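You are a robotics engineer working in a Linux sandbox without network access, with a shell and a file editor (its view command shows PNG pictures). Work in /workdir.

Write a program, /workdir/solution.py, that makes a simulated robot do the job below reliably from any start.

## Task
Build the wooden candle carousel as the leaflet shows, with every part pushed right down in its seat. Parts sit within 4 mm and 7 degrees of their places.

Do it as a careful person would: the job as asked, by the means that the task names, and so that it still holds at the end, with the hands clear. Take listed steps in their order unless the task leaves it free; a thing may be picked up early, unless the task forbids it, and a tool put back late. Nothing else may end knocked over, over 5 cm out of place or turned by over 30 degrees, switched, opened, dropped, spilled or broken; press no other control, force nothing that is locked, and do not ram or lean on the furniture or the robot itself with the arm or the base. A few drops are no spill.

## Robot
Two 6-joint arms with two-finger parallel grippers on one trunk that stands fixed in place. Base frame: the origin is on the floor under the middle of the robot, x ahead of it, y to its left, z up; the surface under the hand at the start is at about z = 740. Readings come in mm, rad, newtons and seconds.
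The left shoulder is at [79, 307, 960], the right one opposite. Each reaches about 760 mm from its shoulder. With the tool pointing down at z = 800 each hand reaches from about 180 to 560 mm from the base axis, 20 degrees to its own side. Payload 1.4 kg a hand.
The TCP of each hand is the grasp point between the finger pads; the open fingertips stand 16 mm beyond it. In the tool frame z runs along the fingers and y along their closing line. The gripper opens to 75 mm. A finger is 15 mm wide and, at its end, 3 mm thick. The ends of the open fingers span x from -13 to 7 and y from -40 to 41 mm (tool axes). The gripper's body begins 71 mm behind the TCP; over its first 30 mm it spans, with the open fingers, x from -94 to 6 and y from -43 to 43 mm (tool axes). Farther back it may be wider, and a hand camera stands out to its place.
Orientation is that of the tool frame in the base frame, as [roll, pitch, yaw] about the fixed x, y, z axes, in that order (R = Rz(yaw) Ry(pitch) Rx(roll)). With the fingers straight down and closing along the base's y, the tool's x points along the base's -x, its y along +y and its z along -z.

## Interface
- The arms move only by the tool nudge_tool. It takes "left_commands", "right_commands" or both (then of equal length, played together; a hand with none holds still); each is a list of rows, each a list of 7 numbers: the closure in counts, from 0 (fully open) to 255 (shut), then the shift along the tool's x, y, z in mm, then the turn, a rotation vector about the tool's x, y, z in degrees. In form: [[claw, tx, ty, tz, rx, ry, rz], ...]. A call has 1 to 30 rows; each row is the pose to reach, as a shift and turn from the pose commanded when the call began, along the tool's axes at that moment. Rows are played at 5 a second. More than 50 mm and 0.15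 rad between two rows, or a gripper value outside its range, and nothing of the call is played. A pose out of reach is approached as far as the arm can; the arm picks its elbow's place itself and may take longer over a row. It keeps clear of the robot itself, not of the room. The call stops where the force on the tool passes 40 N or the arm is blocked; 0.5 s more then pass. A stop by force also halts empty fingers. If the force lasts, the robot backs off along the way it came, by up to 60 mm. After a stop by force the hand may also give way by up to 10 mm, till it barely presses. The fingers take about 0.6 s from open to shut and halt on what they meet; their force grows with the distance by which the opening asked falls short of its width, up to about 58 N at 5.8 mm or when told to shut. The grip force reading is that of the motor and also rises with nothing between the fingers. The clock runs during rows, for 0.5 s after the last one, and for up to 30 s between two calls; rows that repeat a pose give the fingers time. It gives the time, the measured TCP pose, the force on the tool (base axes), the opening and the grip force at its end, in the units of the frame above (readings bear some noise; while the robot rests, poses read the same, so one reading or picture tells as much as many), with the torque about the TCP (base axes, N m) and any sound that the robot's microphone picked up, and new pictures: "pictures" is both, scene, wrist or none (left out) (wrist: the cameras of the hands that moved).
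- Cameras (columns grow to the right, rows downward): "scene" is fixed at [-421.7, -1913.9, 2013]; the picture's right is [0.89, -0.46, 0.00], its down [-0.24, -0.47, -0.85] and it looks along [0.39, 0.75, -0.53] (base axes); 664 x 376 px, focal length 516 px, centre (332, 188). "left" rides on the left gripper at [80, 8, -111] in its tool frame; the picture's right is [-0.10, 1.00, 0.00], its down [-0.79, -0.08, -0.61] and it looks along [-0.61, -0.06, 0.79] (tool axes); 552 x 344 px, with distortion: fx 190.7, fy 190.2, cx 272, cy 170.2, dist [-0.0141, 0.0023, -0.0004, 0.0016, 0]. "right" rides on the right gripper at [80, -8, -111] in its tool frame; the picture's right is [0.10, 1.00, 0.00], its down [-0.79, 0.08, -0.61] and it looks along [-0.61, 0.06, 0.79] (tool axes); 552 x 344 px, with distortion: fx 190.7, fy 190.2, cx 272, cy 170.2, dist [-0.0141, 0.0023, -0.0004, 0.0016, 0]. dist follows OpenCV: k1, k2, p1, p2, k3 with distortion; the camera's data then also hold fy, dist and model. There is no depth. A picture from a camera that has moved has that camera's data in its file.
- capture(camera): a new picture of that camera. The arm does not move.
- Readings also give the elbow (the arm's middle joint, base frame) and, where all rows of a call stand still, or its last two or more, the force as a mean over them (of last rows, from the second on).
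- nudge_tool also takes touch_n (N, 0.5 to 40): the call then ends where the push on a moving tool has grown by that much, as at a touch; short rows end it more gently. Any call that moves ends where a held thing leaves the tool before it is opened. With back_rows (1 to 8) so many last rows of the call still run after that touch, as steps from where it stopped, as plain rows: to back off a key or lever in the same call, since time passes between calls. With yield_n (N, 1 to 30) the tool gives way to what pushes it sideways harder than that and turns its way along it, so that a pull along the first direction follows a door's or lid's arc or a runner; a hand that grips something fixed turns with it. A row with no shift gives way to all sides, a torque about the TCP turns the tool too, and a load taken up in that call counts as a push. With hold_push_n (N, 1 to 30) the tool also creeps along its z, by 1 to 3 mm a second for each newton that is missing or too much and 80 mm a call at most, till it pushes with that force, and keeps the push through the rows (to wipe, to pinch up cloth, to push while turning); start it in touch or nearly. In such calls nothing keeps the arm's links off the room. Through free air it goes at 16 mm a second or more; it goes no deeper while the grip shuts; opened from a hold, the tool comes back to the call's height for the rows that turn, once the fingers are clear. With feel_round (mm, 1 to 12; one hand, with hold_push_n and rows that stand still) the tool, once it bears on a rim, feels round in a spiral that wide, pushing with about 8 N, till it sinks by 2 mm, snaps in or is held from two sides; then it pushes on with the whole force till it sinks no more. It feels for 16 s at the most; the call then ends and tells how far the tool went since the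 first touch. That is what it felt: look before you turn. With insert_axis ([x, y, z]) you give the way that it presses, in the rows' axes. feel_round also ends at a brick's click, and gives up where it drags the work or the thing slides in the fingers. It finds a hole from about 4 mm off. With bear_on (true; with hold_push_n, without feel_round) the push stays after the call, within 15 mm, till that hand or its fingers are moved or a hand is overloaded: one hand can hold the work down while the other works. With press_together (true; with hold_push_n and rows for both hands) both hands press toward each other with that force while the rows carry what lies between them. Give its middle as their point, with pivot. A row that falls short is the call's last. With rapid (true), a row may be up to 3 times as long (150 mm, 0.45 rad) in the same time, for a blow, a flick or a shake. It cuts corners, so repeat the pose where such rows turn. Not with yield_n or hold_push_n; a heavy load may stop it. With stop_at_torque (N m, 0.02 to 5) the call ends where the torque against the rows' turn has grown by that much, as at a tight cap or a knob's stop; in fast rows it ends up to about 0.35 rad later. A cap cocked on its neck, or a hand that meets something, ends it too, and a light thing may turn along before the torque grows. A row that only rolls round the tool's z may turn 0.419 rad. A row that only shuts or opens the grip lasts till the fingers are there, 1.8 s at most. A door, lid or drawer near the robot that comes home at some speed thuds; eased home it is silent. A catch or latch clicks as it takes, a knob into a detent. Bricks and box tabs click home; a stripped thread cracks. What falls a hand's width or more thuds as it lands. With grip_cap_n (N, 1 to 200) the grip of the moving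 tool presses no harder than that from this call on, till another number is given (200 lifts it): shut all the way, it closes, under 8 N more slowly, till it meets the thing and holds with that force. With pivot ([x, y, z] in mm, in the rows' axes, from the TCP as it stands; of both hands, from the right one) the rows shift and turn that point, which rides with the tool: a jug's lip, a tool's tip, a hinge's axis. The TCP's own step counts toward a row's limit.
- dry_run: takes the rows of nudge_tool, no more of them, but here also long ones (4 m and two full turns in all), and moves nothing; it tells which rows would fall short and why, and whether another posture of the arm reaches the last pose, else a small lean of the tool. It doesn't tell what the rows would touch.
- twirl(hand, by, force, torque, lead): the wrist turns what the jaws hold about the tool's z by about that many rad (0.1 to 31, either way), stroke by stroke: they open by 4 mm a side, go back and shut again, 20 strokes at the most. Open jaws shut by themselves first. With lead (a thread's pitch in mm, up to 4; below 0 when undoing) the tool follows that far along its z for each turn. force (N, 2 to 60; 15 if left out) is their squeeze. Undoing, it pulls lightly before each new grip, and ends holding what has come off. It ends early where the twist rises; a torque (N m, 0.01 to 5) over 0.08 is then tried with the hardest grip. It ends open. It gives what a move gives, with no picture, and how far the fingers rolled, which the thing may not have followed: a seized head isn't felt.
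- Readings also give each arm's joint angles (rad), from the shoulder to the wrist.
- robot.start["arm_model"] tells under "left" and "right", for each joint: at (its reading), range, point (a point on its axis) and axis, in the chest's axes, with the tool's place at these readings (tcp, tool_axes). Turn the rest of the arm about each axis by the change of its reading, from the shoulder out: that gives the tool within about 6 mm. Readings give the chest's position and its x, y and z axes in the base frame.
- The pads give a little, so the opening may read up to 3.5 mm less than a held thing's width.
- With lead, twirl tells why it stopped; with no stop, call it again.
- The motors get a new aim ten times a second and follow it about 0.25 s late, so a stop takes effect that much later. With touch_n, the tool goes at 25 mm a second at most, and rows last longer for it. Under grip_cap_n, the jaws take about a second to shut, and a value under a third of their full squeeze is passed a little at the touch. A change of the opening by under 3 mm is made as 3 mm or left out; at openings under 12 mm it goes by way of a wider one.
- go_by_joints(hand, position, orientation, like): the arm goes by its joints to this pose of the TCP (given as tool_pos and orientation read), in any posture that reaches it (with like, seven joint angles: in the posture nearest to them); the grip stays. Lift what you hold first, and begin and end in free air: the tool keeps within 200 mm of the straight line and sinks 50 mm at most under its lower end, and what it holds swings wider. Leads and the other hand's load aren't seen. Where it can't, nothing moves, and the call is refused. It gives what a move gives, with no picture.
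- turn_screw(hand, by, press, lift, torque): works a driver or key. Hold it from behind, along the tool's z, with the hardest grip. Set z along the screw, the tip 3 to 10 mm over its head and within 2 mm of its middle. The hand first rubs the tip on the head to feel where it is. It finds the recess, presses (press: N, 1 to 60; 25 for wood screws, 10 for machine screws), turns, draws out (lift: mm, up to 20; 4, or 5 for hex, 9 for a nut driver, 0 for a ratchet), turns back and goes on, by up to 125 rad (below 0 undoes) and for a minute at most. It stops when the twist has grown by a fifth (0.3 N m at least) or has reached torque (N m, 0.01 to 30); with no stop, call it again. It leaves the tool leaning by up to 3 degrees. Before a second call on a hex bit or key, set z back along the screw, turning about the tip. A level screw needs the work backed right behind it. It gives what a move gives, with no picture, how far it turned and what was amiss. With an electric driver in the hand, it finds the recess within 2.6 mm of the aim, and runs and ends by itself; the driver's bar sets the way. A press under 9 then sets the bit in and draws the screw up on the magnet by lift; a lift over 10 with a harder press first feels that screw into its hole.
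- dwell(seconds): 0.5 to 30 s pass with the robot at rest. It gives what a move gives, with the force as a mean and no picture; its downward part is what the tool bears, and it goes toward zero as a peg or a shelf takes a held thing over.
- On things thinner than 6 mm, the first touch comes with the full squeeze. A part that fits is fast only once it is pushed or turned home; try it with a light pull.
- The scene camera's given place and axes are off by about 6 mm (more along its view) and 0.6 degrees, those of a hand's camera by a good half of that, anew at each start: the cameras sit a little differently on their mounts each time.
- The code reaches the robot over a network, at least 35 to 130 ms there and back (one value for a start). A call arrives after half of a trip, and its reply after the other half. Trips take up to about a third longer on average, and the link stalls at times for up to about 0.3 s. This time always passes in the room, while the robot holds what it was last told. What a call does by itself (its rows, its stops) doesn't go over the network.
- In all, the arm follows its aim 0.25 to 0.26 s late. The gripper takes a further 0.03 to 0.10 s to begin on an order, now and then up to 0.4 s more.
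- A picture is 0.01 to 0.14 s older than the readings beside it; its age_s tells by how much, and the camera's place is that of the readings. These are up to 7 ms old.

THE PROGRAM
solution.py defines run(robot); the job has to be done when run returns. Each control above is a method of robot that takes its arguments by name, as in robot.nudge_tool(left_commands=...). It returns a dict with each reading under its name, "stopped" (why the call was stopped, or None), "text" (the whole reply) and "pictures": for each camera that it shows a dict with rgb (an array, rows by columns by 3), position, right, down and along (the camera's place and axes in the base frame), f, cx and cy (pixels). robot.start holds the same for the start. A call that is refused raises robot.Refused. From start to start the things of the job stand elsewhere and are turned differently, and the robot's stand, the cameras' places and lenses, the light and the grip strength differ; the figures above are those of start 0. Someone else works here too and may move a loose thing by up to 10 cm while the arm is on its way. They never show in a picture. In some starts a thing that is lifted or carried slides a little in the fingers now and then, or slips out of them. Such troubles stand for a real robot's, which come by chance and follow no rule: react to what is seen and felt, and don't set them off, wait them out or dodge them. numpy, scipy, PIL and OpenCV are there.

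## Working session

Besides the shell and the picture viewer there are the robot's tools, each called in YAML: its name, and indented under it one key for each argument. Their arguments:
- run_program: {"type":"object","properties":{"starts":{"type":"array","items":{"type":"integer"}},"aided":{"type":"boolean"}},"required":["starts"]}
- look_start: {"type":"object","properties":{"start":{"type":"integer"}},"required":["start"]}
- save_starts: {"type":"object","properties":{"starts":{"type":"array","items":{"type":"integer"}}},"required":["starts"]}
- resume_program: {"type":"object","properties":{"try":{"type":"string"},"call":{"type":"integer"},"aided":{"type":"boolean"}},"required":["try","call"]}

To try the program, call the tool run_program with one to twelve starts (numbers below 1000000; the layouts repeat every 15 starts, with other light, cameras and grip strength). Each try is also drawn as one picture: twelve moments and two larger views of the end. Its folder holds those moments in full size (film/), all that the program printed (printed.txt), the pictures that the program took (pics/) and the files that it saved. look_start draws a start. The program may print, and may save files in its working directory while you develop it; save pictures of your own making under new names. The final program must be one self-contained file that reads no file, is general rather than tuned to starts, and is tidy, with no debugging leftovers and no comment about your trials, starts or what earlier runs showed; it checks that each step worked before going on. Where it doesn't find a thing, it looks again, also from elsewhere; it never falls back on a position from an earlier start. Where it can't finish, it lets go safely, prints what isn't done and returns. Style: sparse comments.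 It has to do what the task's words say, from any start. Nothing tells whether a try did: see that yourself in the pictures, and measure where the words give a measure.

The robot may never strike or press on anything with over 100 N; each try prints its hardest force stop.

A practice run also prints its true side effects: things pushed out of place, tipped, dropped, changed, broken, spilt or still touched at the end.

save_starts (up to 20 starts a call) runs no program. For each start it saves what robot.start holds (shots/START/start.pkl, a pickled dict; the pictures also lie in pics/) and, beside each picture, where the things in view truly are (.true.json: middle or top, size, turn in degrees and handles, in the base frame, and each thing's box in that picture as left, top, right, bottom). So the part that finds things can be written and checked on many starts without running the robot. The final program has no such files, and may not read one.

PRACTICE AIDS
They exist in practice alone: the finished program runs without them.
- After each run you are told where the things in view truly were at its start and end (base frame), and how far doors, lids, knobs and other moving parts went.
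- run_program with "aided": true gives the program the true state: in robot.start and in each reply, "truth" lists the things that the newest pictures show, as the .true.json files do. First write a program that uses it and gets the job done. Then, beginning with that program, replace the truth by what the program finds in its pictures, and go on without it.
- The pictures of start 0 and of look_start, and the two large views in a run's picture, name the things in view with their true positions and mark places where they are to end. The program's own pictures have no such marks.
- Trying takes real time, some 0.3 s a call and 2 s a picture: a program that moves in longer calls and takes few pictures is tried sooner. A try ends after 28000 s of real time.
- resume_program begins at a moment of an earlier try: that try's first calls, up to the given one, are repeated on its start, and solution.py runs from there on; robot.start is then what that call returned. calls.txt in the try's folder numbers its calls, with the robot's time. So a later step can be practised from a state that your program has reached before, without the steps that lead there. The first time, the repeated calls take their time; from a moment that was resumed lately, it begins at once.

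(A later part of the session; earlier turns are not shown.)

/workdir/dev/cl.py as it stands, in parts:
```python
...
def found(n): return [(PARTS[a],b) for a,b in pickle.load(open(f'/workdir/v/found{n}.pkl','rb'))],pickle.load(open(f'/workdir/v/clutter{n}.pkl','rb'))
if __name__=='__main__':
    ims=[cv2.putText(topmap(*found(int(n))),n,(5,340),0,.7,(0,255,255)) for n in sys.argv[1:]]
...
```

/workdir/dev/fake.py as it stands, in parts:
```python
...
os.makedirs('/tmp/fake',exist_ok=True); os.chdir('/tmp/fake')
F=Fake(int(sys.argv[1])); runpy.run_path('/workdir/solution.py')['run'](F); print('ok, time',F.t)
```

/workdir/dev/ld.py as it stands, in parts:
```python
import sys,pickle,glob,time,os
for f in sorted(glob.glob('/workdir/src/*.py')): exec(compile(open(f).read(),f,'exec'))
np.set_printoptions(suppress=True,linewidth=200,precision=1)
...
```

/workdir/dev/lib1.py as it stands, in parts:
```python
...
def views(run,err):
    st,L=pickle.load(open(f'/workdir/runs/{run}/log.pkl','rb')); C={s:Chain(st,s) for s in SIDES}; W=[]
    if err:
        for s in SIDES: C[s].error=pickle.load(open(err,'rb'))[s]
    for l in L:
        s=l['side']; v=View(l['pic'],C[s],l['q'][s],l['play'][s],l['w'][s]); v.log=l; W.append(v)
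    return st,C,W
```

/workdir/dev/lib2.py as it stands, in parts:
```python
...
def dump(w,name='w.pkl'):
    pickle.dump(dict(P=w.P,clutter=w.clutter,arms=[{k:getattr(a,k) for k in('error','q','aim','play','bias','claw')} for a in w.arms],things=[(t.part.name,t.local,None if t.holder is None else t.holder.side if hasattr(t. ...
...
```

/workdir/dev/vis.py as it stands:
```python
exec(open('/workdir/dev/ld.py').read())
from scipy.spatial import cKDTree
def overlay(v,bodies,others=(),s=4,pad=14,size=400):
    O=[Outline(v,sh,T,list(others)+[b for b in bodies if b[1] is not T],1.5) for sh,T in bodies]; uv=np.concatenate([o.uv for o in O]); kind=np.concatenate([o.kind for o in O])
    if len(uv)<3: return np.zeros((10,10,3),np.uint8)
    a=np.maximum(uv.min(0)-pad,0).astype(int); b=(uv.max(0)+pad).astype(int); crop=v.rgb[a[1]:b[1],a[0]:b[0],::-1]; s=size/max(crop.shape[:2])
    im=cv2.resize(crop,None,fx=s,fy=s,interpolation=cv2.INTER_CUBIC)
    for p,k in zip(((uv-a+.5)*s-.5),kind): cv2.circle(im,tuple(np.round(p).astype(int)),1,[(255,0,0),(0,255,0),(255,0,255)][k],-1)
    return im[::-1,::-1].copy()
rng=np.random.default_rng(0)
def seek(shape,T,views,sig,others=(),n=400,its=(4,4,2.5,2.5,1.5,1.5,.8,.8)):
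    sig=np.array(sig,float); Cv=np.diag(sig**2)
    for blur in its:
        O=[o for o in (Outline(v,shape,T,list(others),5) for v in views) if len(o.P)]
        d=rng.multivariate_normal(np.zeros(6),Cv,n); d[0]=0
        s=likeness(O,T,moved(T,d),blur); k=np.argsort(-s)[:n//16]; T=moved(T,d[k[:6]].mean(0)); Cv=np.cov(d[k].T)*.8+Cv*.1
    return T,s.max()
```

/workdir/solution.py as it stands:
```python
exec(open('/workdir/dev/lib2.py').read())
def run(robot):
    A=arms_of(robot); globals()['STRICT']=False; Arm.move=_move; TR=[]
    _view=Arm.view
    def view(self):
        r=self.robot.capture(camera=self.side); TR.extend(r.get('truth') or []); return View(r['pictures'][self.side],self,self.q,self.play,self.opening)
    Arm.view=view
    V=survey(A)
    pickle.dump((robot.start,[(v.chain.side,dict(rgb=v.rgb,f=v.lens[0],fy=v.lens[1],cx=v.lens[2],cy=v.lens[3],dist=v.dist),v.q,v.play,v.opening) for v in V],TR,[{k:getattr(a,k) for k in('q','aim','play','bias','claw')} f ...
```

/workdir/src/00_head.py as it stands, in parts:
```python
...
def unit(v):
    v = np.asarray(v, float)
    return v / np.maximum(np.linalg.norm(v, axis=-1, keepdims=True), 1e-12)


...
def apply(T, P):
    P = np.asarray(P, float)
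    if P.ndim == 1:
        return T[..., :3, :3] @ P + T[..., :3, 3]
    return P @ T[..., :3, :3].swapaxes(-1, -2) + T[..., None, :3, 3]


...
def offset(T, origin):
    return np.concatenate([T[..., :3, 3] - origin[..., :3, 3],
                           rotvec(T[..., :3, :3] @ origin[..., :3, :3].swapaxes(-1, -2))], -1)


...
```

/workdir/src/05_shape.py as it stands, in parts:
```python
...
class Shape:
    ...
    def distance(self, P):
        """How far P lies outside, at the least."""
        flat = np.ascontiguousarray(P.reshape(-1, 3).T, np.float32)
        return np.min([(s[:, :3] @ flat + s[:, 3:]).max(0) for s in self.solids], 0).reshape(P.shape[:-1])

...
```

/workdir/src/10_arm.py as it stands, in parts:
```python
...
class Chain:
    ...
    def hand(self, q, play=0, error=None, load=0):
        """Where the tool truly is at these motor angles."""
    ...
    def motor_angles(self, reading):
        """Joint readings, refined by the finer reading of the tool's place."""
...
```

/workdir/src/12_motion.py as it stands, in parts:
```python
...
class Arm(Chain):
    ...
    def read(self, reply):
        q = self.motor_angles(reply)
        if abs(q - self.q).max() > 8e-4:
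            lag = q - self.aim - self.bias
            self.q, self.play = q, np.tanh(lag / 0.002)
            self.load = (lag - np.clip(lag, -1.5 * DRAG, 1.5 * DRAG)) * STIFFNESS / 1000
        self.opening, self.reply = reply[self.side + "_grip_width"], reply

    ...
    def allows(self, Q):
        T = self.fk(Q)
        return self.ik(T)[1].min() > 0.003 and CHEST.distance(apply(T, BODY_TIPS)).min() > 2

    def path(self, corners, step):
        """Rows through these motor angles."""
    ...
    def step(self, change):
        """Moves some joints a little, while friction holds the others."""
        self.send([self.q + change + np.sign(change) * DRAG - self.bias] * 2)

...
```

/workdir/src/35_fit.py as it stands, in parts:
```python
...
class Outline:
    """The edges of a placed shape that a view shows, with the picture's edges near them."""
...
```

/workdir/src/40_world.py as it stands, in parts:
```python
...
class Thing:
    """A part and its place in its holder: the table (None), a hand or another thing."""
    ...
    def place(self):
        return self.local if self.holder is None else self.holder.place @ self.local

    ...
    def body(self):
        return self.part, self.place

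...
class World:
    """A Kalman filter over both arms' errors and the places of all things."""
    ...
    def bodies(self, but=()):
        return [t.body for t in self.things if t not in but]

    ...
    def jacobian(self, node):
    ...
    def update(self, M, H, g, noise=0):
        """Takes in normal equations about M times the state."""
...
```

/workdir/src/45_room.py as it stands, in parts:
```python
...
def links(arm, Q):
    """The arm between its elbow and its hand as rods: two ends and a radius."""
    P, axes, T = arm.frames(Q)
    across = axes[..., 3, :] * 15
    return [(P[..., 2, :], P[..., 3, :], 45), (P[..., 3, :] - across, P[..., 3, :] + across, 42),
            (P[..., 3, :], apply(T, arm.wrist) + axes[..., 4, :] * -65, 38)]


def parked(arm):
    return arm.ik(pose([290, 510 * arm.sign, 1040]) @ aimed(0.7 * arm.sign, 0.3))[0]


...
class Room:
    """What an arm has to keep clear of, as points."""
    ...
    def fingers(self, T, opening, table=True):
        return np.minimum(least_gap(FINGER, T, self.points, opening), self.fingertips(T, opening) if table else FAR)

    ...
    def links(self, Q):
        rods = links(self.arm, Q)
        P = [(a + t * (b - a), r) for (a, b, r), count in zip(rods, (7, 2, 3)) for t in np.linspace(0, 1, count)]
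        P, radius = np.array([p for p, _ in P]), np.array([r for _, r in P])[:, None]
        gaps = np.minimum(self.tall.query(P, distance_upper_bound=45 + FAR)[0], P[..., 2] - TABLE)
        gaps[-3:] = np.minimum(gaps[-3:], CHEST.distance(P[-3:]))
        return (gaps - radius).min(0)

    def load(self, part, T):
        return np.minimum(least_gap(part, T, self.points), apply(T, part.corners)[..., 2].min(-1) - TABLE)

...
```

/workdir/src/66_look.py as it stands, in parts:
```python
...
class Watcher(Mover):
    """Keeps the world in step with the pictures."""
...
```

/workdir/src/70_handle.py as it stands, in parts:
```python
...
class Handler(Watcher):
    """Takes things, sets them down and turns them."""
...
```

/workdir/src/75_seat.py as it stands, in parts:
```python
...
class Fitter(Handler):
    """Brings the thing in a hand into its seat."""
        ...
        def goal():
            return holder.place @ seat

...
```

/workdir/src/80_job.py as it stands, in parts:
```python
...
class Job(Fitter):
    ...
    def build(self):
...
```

```bash
cd /workdir; cat dev/lib2.py
```

```text
exec(open('/workdir/dev/vis.py').read())
sys.path.insert(0,'/workdir/dev'); from truths import truths
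NAMES={'carousel base':BASE,'crossbar':CROSSBAR,'green tree':TREE,'red hub':HUB,'white turntable':TURNTABLE,'spindle':SPINDLE,'turned pillar':PILLAR,'vane':VANE}
def arms_of(robot,err=None):
    A=[Arm(robot,s) for s in SIDES]; A[0].other,A[1].other=A[1],A[0]
    if err:
        for a in A: a.error=pickle.load(open(err,'rb'))[a.side].copy()
    return A
def held_by(w,a): return next((t for t in w.things if t.holder is a),None)
def travel(w,a,q,step=32):
    c=Room(w,a,spacing=5).way(a.q,q,a.opening,held_by(w,a),rng)
    if c is None: print('no way'); return False
    a.move(a.path(c,step)); return True
def viewpoint(w,a,X,az,el,dist,n=20000,sa=.2):
    az=az*DEG+rng.normal(0,sa,n); e=el*DEG+rng.normal(0,.1,n); d=dist*rng.uniform(1,2.2,n); az0=np.median(az)
    ray=np.c_[np.cos(az)*np.cos(e),np.sin(az)*np.cos(e),-np.sin(e)]
    T=turn(UP,az+rng.normal(0,.35,n))@turn(EY,np.pi-rng.uniform(-.5,1.4,n))@turn(EX,rng.normal(0,.3,n))@turn(UP,rng.normal(0,.4,n))
    T[:,:3,3]=X-ray*d[:,None]-(T[:,:3,:3]@a.mount()[:3,3])
    Y=apply(inv(T@a.mount()),X); u,v=Y[:,0]/Y[:,2],Y[:,1]/Y[:,2]
    q,room=a.solve(T); ok=(Y[:,2]>0)&(room>0.12)&(abs(u)<.8)&(v<-.2)&(v>-.6)
    cost=d/dist+3*abs(e-el*DEG)+abs(az-az0)+abs(u)*.3+abs(v+.4); k=np.nonzero(ok)[0]; k=k[np.argsort(cost[k])][:600]; R=Room(w,a,spacing=5)
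    for i in range(0,len(k),32):
        g=R.gaps(q[k[i:i+32]],a.opening,held_by(w,a))>20
        if g.any(): return q[k[i:i+32]][g][0]
PICS=[]
def observe(w,things,V,tag=None):
    places,seen,eq=w.fit(things,V); before=[t.place for t in things]; w.update(*eq)
    for v in V:
        if norm(v.q-v.chain.q)<.002: v.rest=v.chain.error[REST].copy()
        v.update()
    if tag:
        print(tag,' '.join(f'{t.part.name[:4]} {s[:,1].sum()/max(s[:,0].sum(),1):.2f} d{norm(offset(t.place,b)[:3]):.1f},{norm(offset(t.place,b)[3:])*57:.1f}' for t,s,b in zip(things,seen,before)))
        for k,v in enumerate(V): cv2.imwrite(f'o{len(PICS):02d}_{tag}.png',overlay(v,[t.body for t in things],w.bodies(things),size=500)); PICS.append(tag)
def dump(w,name='w.pkl'):
    pickle.dump(dict(P=w.P,clutter=w.clutter,arms=[{k:getattr(a,k) for k in('error','q','aim','play','bias','claw')} for a in w.arms],things=[(t.part.name,t.local,None if t.holder is None else t.holder.side if hasattr(t.holder,'side') else w.things.index(t.holder)) for t in w.things]),open(name,'wb'))
def restore(robot,name,moved_=True):
    D=pickle.load(open(name,'rb')); A=arms_of(robot); w=World(A,D['P']); w.clutter=D['clutter']
    for a,d in zip(A,D['arms']):
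        for k,x in d.items():
            if moved_ or k=='error': setattr(a,k,x)
    parts={p.name:p for p in (BASE,SPINDLE,TURNTABLE,TREE,PILLAR,CANDLE,CROSSBAR,HUB,VANE,BOARD,RACK)}
    for i,(n,l,h) in enumerate(D['things']): w.things.append(Thing(parts[n],l,None,2*ERRORS+6*i))
    for t,(n,l,h) in zip(w.things,D['things']): t.holder=None if h is None else A[SIDES.index(h)] if isinstance(h,str) else w.things[h]
    w.postures=[a.q for a in A]
    return w
def resumed(robot,name,n=7):
    st=pickle.load(open(f'/workdir/shots/{n}/start.pkl','rb'))
    for k in ('arm_model','chest position'): robot.start[k]=st[k]
    w=restore(robot,name)
    for a in w.arms:
        if abs(a.motor_angles(robot.start)-a.q).max()>.003: print('resume mismatch',a.side,a.motor_angles(robot.start)-a.q)
    return w
def sync(a):
    T=a.fk(a.q); r=a.robot.go_by_joints(hand=a.side,position=T[:3,3].tolist(),orientation=Rotation.from_matrix(T[:3,:3]).as_euler('xyz').tolist())
    a.aim=a.q.copy(); a.read(r); a.other.read(r)
def choose(w,a,t,seat,points,tilts,opening,pad=(0,0,0),back=35,lift=0,free_yaw=True,but=(),heads=None,minroom=.12):
    R=Room(w,a,but=[t]); Ro=Room(w,a,but=[x for x in w.things if x is not t]); best=[]
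    az=lambda p: np.arctan2(*(p[:2]-a.points[0,:2])[::-1])
    G=np.array([pose(apply(t.place,p))@aimed(h,ti*DEG)@pose(-np.array(pad,float)) for p in points for ti in tilts for h in (az(t.place[:3,3])+np.arange(-60,61,10)*DEG if heads is None else heads)])
    q,room=a.solve(G); G,q=G[room>minroom],q[room>minroom]
    sc=np.min([R.fingers(G,opening)+8,R.fingers(G@pose([0,0,-back]),opening)+8,R.body(G),Ro.body(G)+4,R.links(q),np.full(len(G),20)],0)-5*abs(q[:,4]-np.pi/2)-2*abs(q[:,5]); k=np.argsort(-sc)[:40]
    for T,s in zip(G[k],sc[k]):
        g=inv(t.place)@T; S=(np.reshape(seat,(-1,1,4,4))@turn(UP,np.arange(0,360,10 if free_yaw is True else free_yaw)*DEG)).reshape(-1,4,4); q,room=a.solve(S@g); room=np.minimum(room,a.solve(shifted(S,UP*lift)@g)[1]); S,q,room=S[room>minroom],q[room>minroom],room[room>minroom]
        if len(S):
            s2=np.min([R.fingers(S@g,opening)+8,R.body(S@g),R.links(q),np.full(len(S),s),np.full(len(S),16)],0)+10*np.minimum(room,.5)-3*abs(q[:,4]-np.pi/2)-abs(q[:,5]); j=s2.argmax(); best.append((s2[j],g,S[j],s))
    best.sort(key=lambda b:-b[0]); assert best,'no grasp'; print('grasp score',round(best[0][0],1),round(best[0][3],1),best[0][1][:3,3],'tilt',round(np.arccos(-(t.place@best[0][1])[2,2])/DEG)); return best[0][1:3]
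def settle(a,T,tol=1.2,point=np.zeros(3),n=3):
    for k in range(n):
        a.move(a.line(T,12))
        if norm(apply(a.place,point)-apply(T,point))<tol: break
def pick(w,a,t,g,opening,lift,force=40,back=35,see=()):
    a.grip(opening); travel(w,a,a.solve(t.place@g@pose([0,0,-back]),2)[0]); w.loosen(t,[1,1,0,0,0,.02*bool(t.part.turns)]); observe(w,[t,*see],[a.view()],'pre')
    a.move(a.line(t.place@g,12)); a.home_in(np.zeros(3),(t.place@g)[:3,3],0,.6); print('at grasp',offset(inv(t.place)@a.place,g)*[1,1,1,57,57,57]); a.grip(0,force,6); print('width',a.opening,a.reply[a.side+'_grasp_force'])
    w.hand_over(t,a); mid=apply(t.local,g[:3,3]); t.local=shifted(t.local,[0,-mid[1],0]); w.loosen(t,[1,.3,1,.03,.03,.03],g[:3,3])
    a.move(a.line(shifted(a.place,UP*lift),10)); observe(w,[t],[a.view()],'held'); print('in hand',offset(inv(t.local),g)*[1,1,1,57,57,57])
def rel(w,t,b,tag='',rim=None,u=None,tip=np.zeros(3)):
    L=inv(b.place if rim is None else pose(apply(rim,tip),np.array([u,np.cross(UP,u),UP]).T))@t.place@pose(tip); a=t.holder; print(tag,L[:3,3],'lean',L[:2,2]/DEG,*(('Fz',round(force(a),1),'w',a.opening) if isinstance(a,Arm) else ())); return L
def press(a,t,places,forces,tip=np.zeros(3),hold=1):
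    places=list(places)+[places[-1]]*hold; forces=np.array(list(forces)+[forces[-1]]*hold,float)
    Q=a.solve(np.array(places)@inv(t.local),2)[0]
    a.follow(Q,push=([apply(T,tip) for T in places],forces))
def ramp_to(A,B,n): return list(moved(A,np.linspace(0,1,n+1)[1:,None]*offset(B,A)))
def tilted_in(w,a,t,b,rim,u,theta,d,r,depth,err=(0,0,0),Fz=3,Fu=.7,Fend=6,log=True,tip=np.zeros(3),look=(),sg=1):
    """rim: world pose of the thing with its tip at the hole's rim"""
    rim=shifted(rim,err); lean=lambda p,th: moved(rim@pose(tip),np.r_[p,sg*np.cross(UP,u)*th])@pose(-tip); say=(lambda s:rel(w,t,b,'   '+s,rim,u,tip)) if log else (lambda s:0)
    H=lean(-d*u+UP*5,theta); a.move(a.line(H@inv(t.local),12)); C=lean(-d*u,theta)
    if look:
        L0=inv(b.place)@rim; observe(w,[t,b],[x.view() for x in look],'tilt'); rim=b.place@L0; C=lean(-d*u,theta)
    t0=a.reply['time']; m=a.home_in(apply(t.local,tip),apply(C,tip),4,.5); say(f'hover {m:.1f} {a.reply["time"]-t0:.0f}s')
    p=apply(t.place,tip); J=a.jacobian(a.q,p)[2,1]; dq=(apply(C,tip)[2]-.7-p[2])/J; e=np.eye(6)[1]; a.send([a.q-a.bias+e*(dq*k+DRAG[1]) for k in (.5,1,1)]); say('touch')
    D=lean(u*0.5-UP,theta); press(a,t,ramp_to(C,D,4),[-UP*Fz+u*Fu*k/4 for k in range(1,5)],tip); say('slid')
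    E=lean(-UP*3,0); press(a,t,ramp_to(D,E,6),[-UP*Fz+u*Fu*(1-k/6) for k in range(1,7)],tip); say('upright')
    G=lean(-UP*depth,0); n=int(depth/4)+1; press(a,t,ramp_to(E,G,n)+[G]*2,[-UP*Fz]*n+[-UP*Fend]*2,tip); return rel(w,t,b,'  down',rim,u,tip)
def force(a): return np.linalg.lstsq(a.jacobian(a.q)[:3].T/(STIFFNESS*DRAG)[:,None],(a.q-a.aim-a.bias)/DRAG,rcond=None)[0][2]
def release(w,a,t,holder,opening,back=40,spread=(.5,.5,1,.02,.02,.02),look=None):
    a.send([a.q-a.bias]*2); a.grip(opening,None,2); w.hand_over(t,holder); w.loosen(t,spread); a.move(a.line(a.place@pose([0,0,-back]),12)); observe(w,[t,holder],[x.view() for x in look or [a]],'seated'); L=rel(w,t,holder,'SEATED'); print('yaw',np.arctan2(L[1,0],L[0,0])/DEG)
def across(a): return unit(a.place[:3,1]*[1,1,0])
def note(w,name): dump(w,name); print('##',name,max(a.reply['time'] for a in w.arms))
def spin(w,a,handle,z,angle,things,opening=30,tilts=(35,45,55,65)):
    R=Room(w,a,but=[handle]); Ro=Room(w,a,but=[x for x in w.things if x is not handle]); c=apply(handle.place,[0,0,z]); best=(-99,)
    for ti in tilts:
        for h in np.arange(-180,180,10)*DEG:
            T=pose(c)@aimed(h+np.linspace(0,angle,7),ti*DEG); q,room=a.solve(T)
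            if room.min()>.1:
                s=min(R.fingers(T,opening).min()+6,R.body(T).min(),Ro.body(T).min()+4,15)+10*room.min()
                if s>best[0]: best=(s,h,ti)
    s,h,ti=best; T=pose(c)@aimed(h,ti*DEG); print('spin',round(s,1),ti); y0=[t.place for t in things]
    a.grip(opening); travel(w,a,a.solve(T@pose([0,0,-35]),2)[0]); a.move(a.line(T,12)); a.home_in(np.zeros(3),c,0,.6); a.grip(0,15,6)
    a.move(list(a.solve(pose(c)@aimed(h+np.linspace(0,angle,int(abs(angle)/.08)+2),ti*DEG),2)[0])); a.grip(opening,None,2); a.move(a.line(a.place@pose([0,0,-40]),12))
    for t in things: t.local=t.local@turn(UP,angle); w.loosen(t,[0,0,0,.005,.005,.1])
    observe(w,things,[a.view()],'spun'); print('spun',angle/DEG,[round(offset(t.place,b)[5]/DEG,1) for t,b in zip(things,y0)])
_read=Arm.read
def read_(self,reply):
    _read(self,reply); odd=[l for l in reply.get('text','').split('\n') if not l.startswith(('left','right','time','chest')) and l.strip()]
    if odd and self.side=='right' and getattr(self,'said',None)!=odd and self.other:
        self.said=odd; print('REPLY',reply['time'],odd,{k:v for k,v in reply.items() if k not in ('text','pictures','truth') and not k.startswith(('left','right','time','chest'))})
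        print('arm gaps',cKDTree(arm_cloud(self)).query(arm_cloud(self.other))[0].min())
        if STRICT: raise SystemExit
Arm.read=read_; STRICT=True
_move=Arm.move
def move_(self,Q,**k):
    _move(self,Q,**k)
    if abs(self.q-Q[-1]).max()>.05: print('SHORT',self.side,(self.q-Q[-1])*1e3); raise SystemExit
Arm.move=move_
def park(w,a): travel(w,a,a.solve(pose([300,500*a.sign,1030])@aimed(.7*a.sign,.3))[0])
def score(w,t,V):
    s=w.fit([t],V)[1]; return s[...,1].sum()/max(s[...,0].sum(),1)
def refind(w,t,V,sig=(40,40,0,0,0,.3),floor=.25):
    if score(w,t,V)>floor: return
    best=max((seek(t.part,moved(t.place,rng.normal(size=6)*sig*(k>0)*.7),V,np.array(sig)*.6,w.bodies([t]),its=(8,8,4,4,2.5,1.5,.8)) for k in range(6)),key=lambda x:x[1])
    print('refound',t.part.name,offset(best[0],t.place)*[1,1,1,57,57,57],round(best[1],2)); w.put(t,best[0] if t.holder is None else inv(t.holder.place)@best[0],np.array(sig)*.1+[0,0,.3,.002,.002,0],t.holder)
def show(p,t):
    if not p.arm: return 'none'
    ti=lambda T:f'{np.arccos(-T[2,2])/DEG:.0f}'
    return f'{p.arm.side} c{p.cost:.1f} w{p.width:.0f} at {p.grasp[:3,3].round()} tilt {ti(t.place@p.grasp)}->{ti(p.goal@p.grasp)} to {p.goal[:3,3].round()}'
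def rooms_for(w,t): return [Room(w,a,but=[t],alone=True) for a in w.arms]
def clear_other(w,a):
    o=a.other
    if norm(o.place[:3,3]-[300,500*o.sign,1030])>30: park(w,o)
def take(w,p,t,force=30,rise=30):
    a,g=p.arm,p.grasp; clear_other(w,a); a.grip(opening_for(p.width)); assert travel(w,a,a.solve(t.place@g@BACK,2)[0]); w.loosen(t,[1,1,.2,.003,.003,.02]); V=[a.view()]; refind(w,t,V); observe(w,[t],V,'pre')
    a.move(a.line(t.place@g@pose([0,0,-6]),12)); a.home_in(np.zeros(3),(t.place@g@pose([0,0,-6]))[:3,3],0,.6); a.move(a.line(t.place@g,3)); a.home_in(np.zeros(3),(t.place@g)[:3,3],0,.6)
    print(' at grasp',offset(inv(t.place)@a.place,g)*[1,1,1,57,57,57]); a.grip(0,force,6); print(' width',a.opening,'of',round(p.width,1))
    w.hand_over(t,a); mid=apply(t.local,g[:3,3]); t.local=shifted(t.local,[0,-mid[1],0]); w.loosen(t,[1,.3,1,.04,.04,.04],g[:3,3])
    a.move(a.line(shifted(a.place,UP*rise),10)); observe(w,[t],[a.view()],'held'); print(' in hand',offset(inv(t.local),g)*[1,1,1,57,57,57])
def setdown(w,p,t):
    a=p.arm; T=p.goal@inv(t.local); assert travel(w,a,a.solve(shifted(T,UP*25),2)[0]); a.move(a.line(shifted(T,UP*5),8)); a.move(a.line(shifted(T,UP*.5),2)); print(' down',offset(t.place,p.goal)*[1,1,1,57,57,57])
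    a.grip(opening_for(p.width),None,3); w.hand_over(t,None); flat=p.lying; w.put(t,flat,[3,3,.3,.02,.02,.1]); a.move(a.line(a.place@BACK,10)); V=[a.view()]; refind(w,t,V,(10,10,.3,.02,.02,.2)); observe(w,[t],V,'laid'); print(' lies',offset(t.place,flat)*[1,1,1,57,57,57])
def ready(w,t,goals,cost=None,rise=30,lift=30,worst=8):
    cost=np.zeros(len(goals)) if cost is None else cost
    for _ in range(3):
        R=rooms_for(w,t); p=carry_plan(R,t.part,t.place,goals,cost,True,rise,lift); print('direct',show(p,t))
        if p.cost<worst: return p
        f=fetch_plan(R,t.part,t.place,goals,cost,rise,lift); print('fetch',show(f,t)); assert f.arm
        take(w,f,t,20); setdown(w,f,t)
def lower(a,t,tip,z,n=3):
    p=apply(t.place,tip); dq=(z-p[2])/a.jacobian(a.q,p)[2,1]; e=np.eye(6)[1]; a.send([a.q-a.bias+e*(dq*k+np.sign(dq)*DRAG[1]) for k in [*np.linspace(0,1,n+1)[1:],1]])
def drag(w,a,t,point,shift,F=4):
    c=apply(t.place,point); h=np.arctan2(*(c-a.points[0])[1::-1]); corner=np.array([5.5,0,16]); T=pose(c)@aimed(h,44*DEG)@pose(-corner)
    a.grip(0,20,4); assert travel(w,a,a.solve(shifted(T,UP*25),2)[0]); w.loosen(t,[1,1,0,0,0,.01]); V=[a.view()]; refind(w,t,V); observe(w,[t],V,'predrag'); c=apply(t.place,point); T=pose(c)@aimed(h,44*DEG)@pose(-corner)
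    a.move(a.line(shifted(T,UP*5),8)); a.home_in(corner,c,4,.8); n=int(norm(shift)/8)+1; Ts=[shifted(T,UP*2),T,T]+[shifted(T,np.array(shift)*k/n) for k in range(1,n+1)]; Ts+=Ts[-1:]; Q=a.solve(np.array(Ts),2)[0]
    a.follow(Q,push=([apply(x,corner) for x in Ts],[0*UP,0*UP,-UP*F]+[-UP*F+unit(shift)*F*.4]*(n+1))); print(' tip',apply(a.place,corner)-c,force(a)); got=(apply(a.place,corner)-c)*[1,1,0]
    a.send([a.q-a.bias]); a.move(a.line(shifted(a.place,UP*30),10)); b=t.place; w.put(t,shifted(b,got),[8,8,.3,.002,.002,.15]); V=[a.view()]; refind(w,t,V,(25,25,0,0,0,.3)); observe(w,[t],V,'dragged'); print(' moved',offset(t.place,b)*[1,1,1,57,57,57])
def bar_in(w,p,t,base,sp,pillars):
    a=p.arm; seat=inv(base.place)@p.goal; near=np.array([78*np.sign(p.grasp[0,3]),0,0.]); O=np.zeros(3); ws=[t,sp,*pillars]
    assert travel(w,a,a.solve(shifted(p.goal,UP*68)@inv(t.local),2)[0])
    for x in ws[1:]: w.loosen(x,[0,0,0,.006,.006,0])
    observe(w,ws,[a.view()],'hover'); top=lambda: apply(sp.place,[0,0,189]); peg=lambda s: min((apply(x.place,[0,0,151]) for x in pillars),key=lambda P:norm(P-apply(t.place,s*near)))
    def level(c,pitch=0):
        d=unit((peg(1)-peg(-1))*[1,1,0])*np.sign(near[0]); return pose(c,np.array([d,np.cross(UP,d),UP]).T)@turn(EY,pitch*np.sign(near[0]))
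    for _ in range(3):
        a.move(a.line(level(top()+UP*5)@inv(t.local),8)); observe(w,ws,[a.view()],'over'); m=a.home_in(apply(t.local,O),top(),4,.4); print(' over spindle',round(m,1),apply(t.place,O)-top(),w.doubt(t,sp)[:3])
        lower(a,t,O,top()[2]-7,4); print(' on spindle',apply(t.place,O)-top(),force(a))
        if (apply(t.place,O)-top())[2]<-4.5: break
    for _ in range(3):
        a.move(a.line(level((peg(1)+peg(-1))/2+UP*8,.04)@inv(t.local),5)); w.loosen(t,[.3,.05,.3,0,.01,0],p.grasp[:3,3]); w.loosen(sp,[0,0,0,.01,.01,0]); observe(w,ws,[a.view()],'pegs'); m=a.home_in(apply(t.local,near),peg(1),4,.4)
        say=lambda s: print(' ',s,apply(t.place,near)-peg(1),apply(t.place,-near)-peg(-1),round(force(a),1))
        say('over pegs'); lower(a,t,near,peg(1)[2]-4.5,4); say('near peg')
        if (apply(t.place,near)-peg(1))[2]<-2.5: break
    C=t.place; D=level((peg(1)+peg(-1))/2-UP*5); press(a,t,ramp_to(C,D,5),[-UP*1]*5); say('level')
    E=shifted(D,-UP*11.6); press(a,t,ramp_to(D,E,4)+[E]*2,[-UP*3]*4+[-UP*7]*2); say('down'); a.send([a.q-a.bias]*2); say('eased')
    release(w,a,t,base,opening_for(p.width),35)
def hub_in(w,p,t,sp,bar):
    a=p.arm; O=np.zeros(3); top=lambda: apply(sp.place,[0,0,189]); at=lambda z: pose(top()+UP*z,p.goal[:3,:3])
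    assert travel(w,a,a.solve(at(18)@inv(t.local),2)[0]); w.loosen(sp,[0,0,0,.004,.004,0]); observe(w,[t,sp,bar],[a.view()],'hover')
    for k in range(5):
        a.move(a.line(at(5)@inv(t.local),8)); observe(w,[t,sp,bar],[a.view()],'over'); d=unit(a.place[:3,2]*[1,1,0])*[0,1.8,-1.8,3.6,-3.6][k]
        m=a.home_in(apply(t.local,O),top()+d,4,.4); print(' over spindle',round(m,1),apply(t.place,O)-top(),w.doubt(t,sp)[:3])
        lower(a,t,O,top()[2]-7,4); print(' on spindle',apply(t.place,O)-top(),force(a))
        if (apply(t.place,O)-top())[2]<-4.5: break
    say=lambda s: print(' ',s,apply(t.place,O)-top(),round(force(a),1),t.place[:2,2]/DEG)
    C=t.place; D=at(-14); press(a,t,ramp_to(C,D,3)+[D],[-UP*2]*4); say('14')
    E=at(-24); press(a,t,ramp_to(D,E,3)+[E]*2,[-UP*2]*3+[-UP*5]*2); say('down'); a.send([a.q-a.bias]*2); say('eased'); observe(w,[t,sp,bar],[a.view()],'in')
    release(w,a,t,sp,opening_for(p.width),35)
VIEWS=[]
def keep(w,things,V,tag):
    observe(w,things,V,tag if LOUD else None)
    for v in V: VIEWS.append((tag,v.chain.side,dict(rgb=v.rgb,f=v.lens[0],fy=v.lens[1],cx=v.lens[2],cy=v.lens[3],dist=v.dist),v.q,v.play,v.opening,v.chain.error.copy(),[(t.part.name,t.place) for t in things]))
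    pickle.dump(VIEWS,open('views.pkl','wb'))
def look_hub(w,a,t,hub,tag,both=False):
    w.loosen(hub,[.8,.8,0,.008,.008,.1]); V=[a.view()]; refind(w,hub,V,(2,2,.3,.01,.01,.25),.4); keep(w,[t,hub],V,tag)
    if both:
        L=inv(hub.place)@t.place; keep(w,[t,hub],V+[a.other.view()],tag+'2'); print('   2nd view',(inv(t.place)@hub.place@L)[:3,3].round(2))
def vane_try(w,a,t,hub,hole,phi,th,d,mode,both=False,err=(0,0)):
    s=np.array([np.sign(th) or 1,np.sign(phi) or 1,0]); c=-3.75*s-14*UP; R=pose(R=rotation(np.array([phi,-th,0])))
    def at(x,z,k=1,H=None):
        H=hub.place@hole if H is None else H; return H@pose((x-4)*s+z*UP)@pose(R=rotation(k*np.array([phi,-th,0])))@pose(-c)
    say=lambda m,H: print('    ',m,((apply(inv(H)@t.place,c))*(s+UP)+[4,4,0]).round(1),(rotvec((inv(H)@t.place)[:3,:3])/DEG).round(),round(force(a),1))
    a.move(a.line(at(d,5)@inv(t.local),8)); look_hub(w,a,t,hub,'v',both); T=at(d,4)
    if norm(offset(T,t.place)[3:])>.025: a.move(a.line(T@inv(t.local),5))
    H=hub.place@hole; m=a.home_in(apply(t.local,c),apply(at(d,-1),c)+H[:3,:2]@(s[:2]*err),4,.3); 
    lower(a,t,c,apply(H,UP*-4)[2],4); say(f'in ({m:.1f})',H); z=apply(inv(H)@t.place,c)[2]
    if z>-.7: a.move(a.line(shifted(a.place,UP*6),6)); return False
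    C=t.place; x=(apply(inv(H)@C,c)*s+4)[:2].mean()
    if mode=='lift':
        a.move(a.line(at(x-3,z*.55,1,H)@inv(t.local),2)); say('slid',H); lower(a,t,c,apply(H,UP*-5)[2],3); say('again',H); C=t.place; x=x-3
    if mode=='drag': x=x-4
    n=int(np.hypot(phi,th)/.06)+1; Ts=ramp_to(C,at(min(x,.25),-4,0,H),n); press(a,t,Ts,[-UP*1.5]*n,c); say('upright',H)
    z=apply(inv(H)@t.place,c)[2]
    if z>-3: press(a,t,[Ts[-1]]*2,[-UP*3]*2,c); say('pushed',H); z=apply(inv(H)@t.place,c)[2]
    return z<-3
LOUD=True
```

```bash
cd /workdir; cat > dev/build.py <<'E'
# build.py final | dev [resume-state.pkl]
import sys,glob,re
def source(dev):
    out=[]
    for f in sorted(glob.glob('/workdir/src/*.py')):
        for l in open(f).read().split('\n'):
            if l.lstrip().startswith('#D '):
                if dev: out.append(l.replace('#D ','',1))
            else: out.append(l)
        out.append('')
    return re.sub(r'\n{4,}','\n\n\n','\n'.join(out)).rstrip('\n')+'\n'
if __name__=='__main__':
    dev=sys.argv[1]!='final'; s=source(dev)
    if dev: s+='\n\nRESUME=%r\n'%(sys.argv[2] if len(sys.argv)>2 else None)+open('/workdir/dev/trace.py').read()
    compile(s,'solution.py','exec'); open('/workdir/solution.py','w').write(s); print(len(s.split('\n')),'lines')
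E
cat > dev/trace.py <<'E'
import sys,os,pickle,time,traceback
np.set_printoptions(suppress=True,linewidth=200,precision=1)
JOB=None; LOG=open(globals().get('LOGNAME','log.txt'),'w',buffering=1); COUNT=collections.Counter()
def now(): return max(a.reply['time'] for a in JOB.arms) if JOB else 0
def note(*a): print('%6.1f'%now(),*[round(x,2) if isinstance(x,(float,np.floating)) else x for x in a],file=LOG)
def show(p,t):
    if not p.arm: return 'none'
    ti=lambda T:f'{np.arccos(-T[2,2])/DEG:.0f}'
    return f'{p.arm.side} c{p.cost:.1f} w{p.width:.0f} at {p.grasp[:3,3].round()} tilt {ti(t.place@p.grasp)}->{ti(p.goal@p.grasp)} from {t.place[:3,3].round()} to {p.goal[:3,3].round()}'
def overlay(v,things,bodies,s=2):
    im=cv2.resize(v.rgb[...,::-1],None,fx=s,fy=s,interpolation=cv2.INTER_CUBIC)
    for t in things:
        o=Outline(v,*t.body,[b for b in bodies if not (b[0] is t.part and np.allclose(b[1],t.place))],2)
        for p,k in zip((o.uv+.5)*s-.5,o.kind): im[int(round(p[1])),int(round(p[0]))]=[(255,0,0),(0,255,0),(255,0,255)][k]
    return im[::-1,::-1].copy()
def state(job):
    w=job.world; ix=lambda h:None if h is None else h.side if isinstance(h,Arm) else w.things.index(h)
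    return dict(P=w.P.copy(),clutter=w.clutter,postures=w.postures,time=now(),job={k:v for k,v in job.__dict__.items() if k not in('arms','world')},
        arms=[{k:copy.copy(getattr(a,k)) for k in('error','cast','q','aim','play','bias','load','claw','opening')} for a in w.arms],
        things=[(t.part.name,ix(t.holder),{k:v for k,v in t.__dict__.items() if k not in('part','holder')}) for t in w.things])
def restore(job,D):
    job.world=w=World(job.arms,D['P']); w.clutter=D['clutter']; w.postures=D['postures']; parts={p.name:p for p in KIT}; job.__dict__.update(D['job'])
    for a,d in zip(job.arms,D['arms']): a.__dict__.update(d)
    for n,h,d in D['things']: w.things.append(Thing(parts[n],None,None,0)); w.things[-1].__dict__.update(d)
    for t,(n,h,d) in zip(w.things,D['things']): t.holder=None if h is None else job.arms[SIDES.index(h)] if isinstance(h,str) else w.things[h]
def seen(self,views,scores):
    COUNT['seen']+=1; n=COUNT['seen']; v=views[-1]; v.update()
    note('    see#%d'%n,getattr(v,'number',''),' '.join(f'{t.part.name[:4]}{"*" if isinstance(t.holder,Arm) else ""} {s:.2f}' for t,s in scores.items()))
    cv2.imwrite('s%04d.jpg'%n,overlay(v,list(scores),self.world.bodies()),[1,88])
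def where(self,tag,thing,T,point=ORIGIN):
    a=thing.holder; d=apply(thing.place,point)-apply(T,point); x=[]
    if isinstance(a,Arm):
        side=unit(a.place[:3,1]*[1,1,0]); d=np.array([np.cross(side,UP),side,UP])@d
        x=['Fz',round(np.linalg.lstsq(a.jacobian(a.q)[:3].T/(STIFFNESS*DRAG)[:,None],(a.q-a.aim-a.bias)/DRAG,rcond=None)[0][2],1),'w',a.opening]
    note(tag,d,offset(thing.place,T)[3:]/DEG,*x)
def checkpoint(self):
    COUNT['ck']+=1; pickle.dump(state(self),open('ck%03d.pkl'%COUNT['ck'],'wb')); note('## ck',COUNT['ck'],'cpu %.0f'%time.process_time())
    if os.path.exists('STOP') or os.path.exists('../STOP'): raise SystemExit
Watcher.seen=seen; Fitter.where=where; Job.checkpoint=checkpoint
_view=Arm.view
def view_(self):
    v=_view(self); COUNT['view']+=1; v.number=COUNT['view']
    if JOB.world is not None:
        D=state(JOB); D['P']=D['P'].astype(np.float32); D['clutter']=None
        pickle.dump((D,self.side,dict(rgb=cv2.imencode('.png',v.rgb)[1],f=v.lens[0],fy=v.lens[1],cx=v.lens[2],cy=v.lens[3],dist=v.dist)),open('v%04d.pkl'%v.number,'wb'))
    return v
Arm.view=view_
_read=Arm.read
def read_(self,reply):
    _read(self,reply); odd=[l for l in reply.get('text','').split('\n') if not l.startswith(('left','right','time','chest','truth')) and l.strip()]
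    if odd and self.side=='right' and self.other: note('REPLY',str(odd)[:300])
Arm.read=read_
_run=run
def run(robot):
    global JOB
    if RESUME:
        st=pickle.load(open(os.path.dirname(RESUME)+'/start.pkl','rb'))
        for k in ('arm_model','chest position'): robot.start[k]=st[k]
    pickle.dump({k:v for k,v in robot.start.items() if k!='pictures'},open('start.pkl','wb'))
    _init=Job.__init__
    def init(self,robot):
        global JOB
        _init(self,robot); JOB=self
    Job.__init__=init
    if RESUME:
        def start(self):
            restore(self,pickle.load(open(RESUME,'rb')))
            for a in self.arms:
                if abs(a.motor_angles(robot.start)-a.q).max()>.003: note('resume mismatch',a.side,a.motor_angles(robot.start)-a.q)
        Job.start=start
    try: _run(robot)
    except SystemExit: print('stopped by file')
    except BaseException: note(traceback.format_exc()); print(traceback.format_exc()[-600:])
    note('END cpu %.0f'%time.process_time())
E
cat > dev/kinsim.py <<'E'
# kinematic stand-in without pictures: kinsim.py layout [seed] [checkpoint]
import sys,os,pickle; sys.path.insert(0,'/workdir/dev'); from build import source
N=int(sys.argv[1]); os.makedirs(f'/tmp/k{N}',exist_ok=True); os.chdir(f'/tmp/k{N}')
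exec(compile(source(True),'/tmp/dev_src.py','exec')); open('/tmp/dev_src.py','w').write(source(True)); RESUME=None
exec(compile(open('/workdir/dev/trace.py').read(),'/workdir/dev/trace.py','exec'))
RANDOM=np.random.default_rng(int(sys.argv[2]) if len(sys.argv)>2 else 0)
class Fake:
    class Refused(Exception): pass
    start=pickle.load(open(f'/workdir/shots/{N}/start.pkl','rb'))
def tick(a,n): a.reply=dict(time=now()+n)
def follow(s,Q,push=None,claws=None,**k):
    Q=np.array(Q); tick(s,.2*len(Q)+.7)
    if not s.allows(Q): note('!! not allowed',s.ik(s.fk(Q))[1].min(),CHEST.distance(apply(s.fk(Q),BODY_TIPS)).min())
    R=Room(JOB.world,s,[t for t in JOB.world.things if t is FOCUS[0]]); T=s.hand(Q); g=[R.fingers(T,s.opening).min(),R.body(T).min(),R.links(Q).min()]
    if min(g[0]+2,g[1],g[2])<2: note('!! tight',np.array(g),[f.name for f in traceback.extract_stack()][-4:-1])
    s.q=s.aim=Q[-1]; return np.zeros(6)
def send(s,aims,claws=None,**k): s.q=s.aim=np.array(aims[-1]); tick(s,.2*len(aims)+.7)
def grip(s,opening,force=None,rows=1): s.opening=FOCUS[1] if opening==0 else min(opening,75); tick(s,.2*rows+.7)
FOCUS=[None,0]; _grasp=Handler.grasp
def grasp(s,plan,thing,*a,**k): FOCUS[:]=thing,plan.width; return _grasp(s,plan,thing,*a,**k)
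Handler.grasp=grasp; DRAG=DRAG*1e-6
Arm.follow,Arm.send,Arm.grip=follow,send,grip; Arm.sync=lambda s:None; Arm.view=lambda s:tick(s,1)
Watcher.see=lambda s,v,things:{t:.7 for t in things}; Watcher.track=lambda *a:None; Fitter.where=lambda *a:None
PARTS={p.name:p for p in KIT}
def start(s):
    if len(sys.argv)>3: return restore(s,pickle.load(open(sys.argv[3],'rb')))
    s.world=w=World(s.arms,np.diag(np.tile(ERROR_SPREAD*.01,2)**2))
    for a in s.arms: a.q=a.aim=parked(a)
    for n,T in pickle.load(open(f'/workdir/v/found{N}.pkl','rb')): s.lay(w.add(PARTS[n],T),T)
    w.clutter=pickle.load(open(f'/workdir/v/clutter{N}.pkl','rb'))
Job.start=start
_advance=Job.advance
def advance(s,step):
    t=time.process_time()
    try: return _advance(s,step)
    finally: COUNT[step.part.name]+=1
Job.advance=advance
run(Fake()); L=open('log.txt').read()
print(N,'t',round(now()),'cpu',round(time.process_time()),{k[:4]:v for k,v in COUNT.items() if k!='ck'},'trouble',L.count('TROUBLE'),'tight',L.count('!!'))
E
export OMP_NUM_THREADS=1 OPENBLAS_NUM_THREADS=1; python3 dev/build.py dev; (timeout 500 python3 dev/kinsim.py 7 & timeout 500 python3 dev/kinsim.py 0; wait); head -c 5000 /tmp/k7/log.txt
```

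```text
2675 lines
Not done: 1 vane
0 t 1016 cpu 70 {'spin': 1, 'turn': 1, 'tree': 3, 'pill': 2, 'cand': 4, 'cros': 2, 'hub': 1, 'vane': 11} trouble 24 tight 0
Not done: 1 crossbar
Not done: 1 hub
Not done: 6 vane
7 t 516 cpu 74 {'spin': 1, 'turn': 1, 'tree': 3, 'pill': 3, 'cand': 4, 'cros': 10} trouble 11 tight 0
   0.0 direct right c2.3 w8 at [  1.  -1. 130.] tilt 31->30 from [465.  76. 744.] to [ 441. -200.  744.]
   0.0 grasp spindle right c2.3 w8 at [  1.  -1. 130.] tilt 31->30 from [465.  76. 744.] to [ 441. -200.  744.]
  13.7   at grasp [ 0.   0.  -0.1  0.  -0.  -0. ]
  15.6   width 7.8 of 7.8
  18.3   in hand [ 0.  -0.  -0.1 -0.  -0.  -0. ] 7.8
  18.3 seat spindle [ 441.1 -199.8  744.2] 0.0
  44.3 ## ck 1 cpu 5
  44.3 direct left c4.7 w24 at [-3.  9. 26.] tilt 57->57 from [657. 164. 740.] to [ 441. -200.  783.]
  44.3 grasp turntable left c4.7 w24 at [-3.  9. 26.] tilt 57->57 from [657. 164. 740.] to [ 441. -200.  783.]
  60.5   at grasp [ 0. -0. -0.  0.  0. -0.]
  62.4   width 23.8 of 23.8
  65.1   in hand [ 0. -0. -0.  0.  0. -0.] 23.8
  65.1 seat turntable [ 441.  -199.8  783.1] 1.5
  90.7 ## ck 2 cpu 6
  90.7 direct right c0.7 w21 at [-2. -4. 32.] tilt 52->53 from [331. 114. 740.] to [ 414. -179.  783.]
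  90.7 grasp tree right c0.7 w21 at [-2. -4. 32.] tilt 52->53 from [331. 114. 740.] to [ 414. -179.  783.]
 112.7   at grasp [ 0.   0.  -0.1 -0.  -0.  -0. ]
 114.6   width 21.17 of 21.2
 117.3   in hand [ 0.   0.  -0.1 -0.   0.  -0. ] 21.17
 117.3 seat tree [ 414.1 -179.2  783.2] 0.3
 141.5 ## ck 3 cpu 11
 141.5 direct right c1.0 w21 at [-4. -2. 32.] tilt 52->53 from [356. 200. 740.] to [ 437. -234.  783.]
 141.5 grasp tree right c1.0 w21 at [-4. -2. 32.] tilt 52->53 from [356. 200. 740.] to [ 437. -234.  783.]
 152.1   at grasp [ 0.   0.  -0.1 -0.  -0.  -0. ]
 154.0   width 21.18 of 21.2
 156.7   in hand [ 0.   0.  -0.1 -0.   0.  -0. ] 21.18
 156.7 seat tree [ 436.7 -233.6  783.1] 0.4
 184.9 ## ck 4 cpu 14
 184.9 direct left c3.8 w15 at [-1.  4. 47.] tilt 53->52 from [585. -55. 740.] to [ 473. -187.  783.]
 184.9 grasp tree left c3.8 w15 at [-1.  4. 47.] tilt 53->52 from [585. -55. 740.] to [ 473. -187.  783.]
 202.3   at grasp [ 0. -0. -0.  0.  0. -0.]
 204.2   width 15.37 of 15.4
 206.9   in hand [ 0. -0. -0.  0.  0. -0.] 15.37
 206.9 seat tree [ 472.5 -186.8  783.1] 1.6
 231.1 ## ck 5 cpu 17
 231.1 direct right c0.7 w17 at [ 1. -1. 62.] tilt 53->53 from [464. 128. 749.] to [ 444. -278.  746.]
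 231.1 grasp pillar right c0.7 w17 at [ 1. -1. 62.] tilt 53->53 from [464. 128. 749.] to [ 444. -278.  746.]
 231.1 TROUBLE Trouble('no free way')
 231.1 ## ck 6 cpu 22
 232.8 ## ck 7 cpu 22
 232.8 direct right c0.8 w17 at [ 1. -1. 62.] tilt 52->53 from [466.  24. 749.] to [ 444. -278.  746.]
 232.8 grasp pillar right c0.8 w17 at [ 1. -1. 62.] tilt 52->53 from [466.  24. 749.] to [ 444. -278.  746.]
 253.4   at grasp [-0.   0.  -0.1  0.  -0.  -0. ]
 255.3   width 17.14 of 17.1
 258.0   in hand [-0.   0.  -0.1 -0.  -0.  -0. ] 17.14
 258.0 seat pillar [ 444.5 -277.8  745.7] 0.0
 284.0 ## ck 8 cpu 29
 284.0 direct left c0.7 w17 at [-1. -1. 62.] tilt 53->52 from [464. 128. 749.] to [ 438. -122.  746.]
 284.0 grasp pillar left c0.7 w17 at [-1. -1. 62.] tilt 53->52 from [464. 128. 749.] to [ 438. -122.  746.]
 299.2   at grasp [ 0.  0. -0. -0. -0. -0.]
 301.1   width 17.14 of 17.1
 303.8   in hand [ 0.  0. -0. -0.  0. -0.] 17.14
 303.8 seat pillar [ 437.6 -121.9  745.8] 0.0
 327.8 ## ck 9 cpu 34
 327.8 direct right c2.3 w14 at [ 1. -1. 46.] tilt 30->30 from [402. 180. 743.] to [ 501. -247.  760.]
 327.8 grasp candle right c2.3 w14 at [ 1. -1. 46.] tilt 30->30 from [402. 180. 743.] to [ 501. -247.  760.]
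 349.2   at grasp [ 0.   0.  -0.1  0.  -0.  -0. ]
 351.1   width 13.7 of 13.7
 353.8   in hand [ 0.  -0.  -0.1 -0.  -0.  -0. ] 13.7
 353.8 seat candle [ 501.2 -246.7  759.7] 1.5
 380.8 ## ck 10 cpu 42
 380.8 direct right c1.4 w14 at [ 0. -1. 54.] tilt 22->23 from [407. -29. 743.] to [ 497. -148.  760.]
 380.8 grasp candle right c1.4 w14 at [ 0. -1. 54.] tilt 22->23 from [407. -29. 743.] to [ 497. -148.  760.]
 393.0   at grasp [ 0.  0. -0. -0. -0. -0.]
 394.9   width 13.7 of 13.7
 397.6   in hand [-0.   0.  -0.1 -0.  -0.  -0. ] 13.7
 397.6 seat candle [ 496.8 -147.8  759.8] 0.2
 422.2 ## ck 11 cpu 49
 422.2 direct right c0.6 w14 at [ 1. -1. 46.] tilt 45->45 from [463. 181. 744.] to [ 385. -252.  760.]
 422.2 grasp candle right c0.6 w14 at [ 1. -1. 46.] tilt 45->45 from [463. 181. 744.] to [ 385. -252.  760.]
 432.4   at grasp [ 0.   0.  -0.1  0.  -0.  -0. ]
 434.3   width 13.7 of 13.7
 437.0   in hand [ 0.  -0.  -0.1 -0.  -0.  -0. ] 13.7
 437.0 seat candle [ 385.3 -251.9  759.6] 0.0
 463.6 ## ck 12 cpu 54
 463.6 direct left c0.6 w14 at [-1. -1. 46.] tilt 52->52 from [467. -28. 744.] to [ 381. -153.  760.]
 463.6 grasp candle left c0.6 w14 at [-1. -1. 46.] tilt 52->52 from [467. -28. 744.] to [ 381. -153.  760.]
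 479.6   at grasp [ 0. -0.  0. -0. -0. -0.]
 481.5   width 13.7 of 13.7
 484.2   in hand [-0. -0.  0.  0. -0. -0.] 13.7
 484.2 seat candle [ 380.9 -153.   759.6] 0.1
 507.4 ## ck 13 cpu 61
 507.4 direct none
 507.4 fetch none
 507.4 TROUBLE Trouble('no grasp')
 507.4 ## ck 14 cpu 62
 509.1 ## ck 15 cpu 62
 509.1 direct none
 509.1 fetch none
 509.1 TROUBLE Trouble('no grasp')
 509.1 ## ck 16 cpu 64
 509.1 ## ck 1
```

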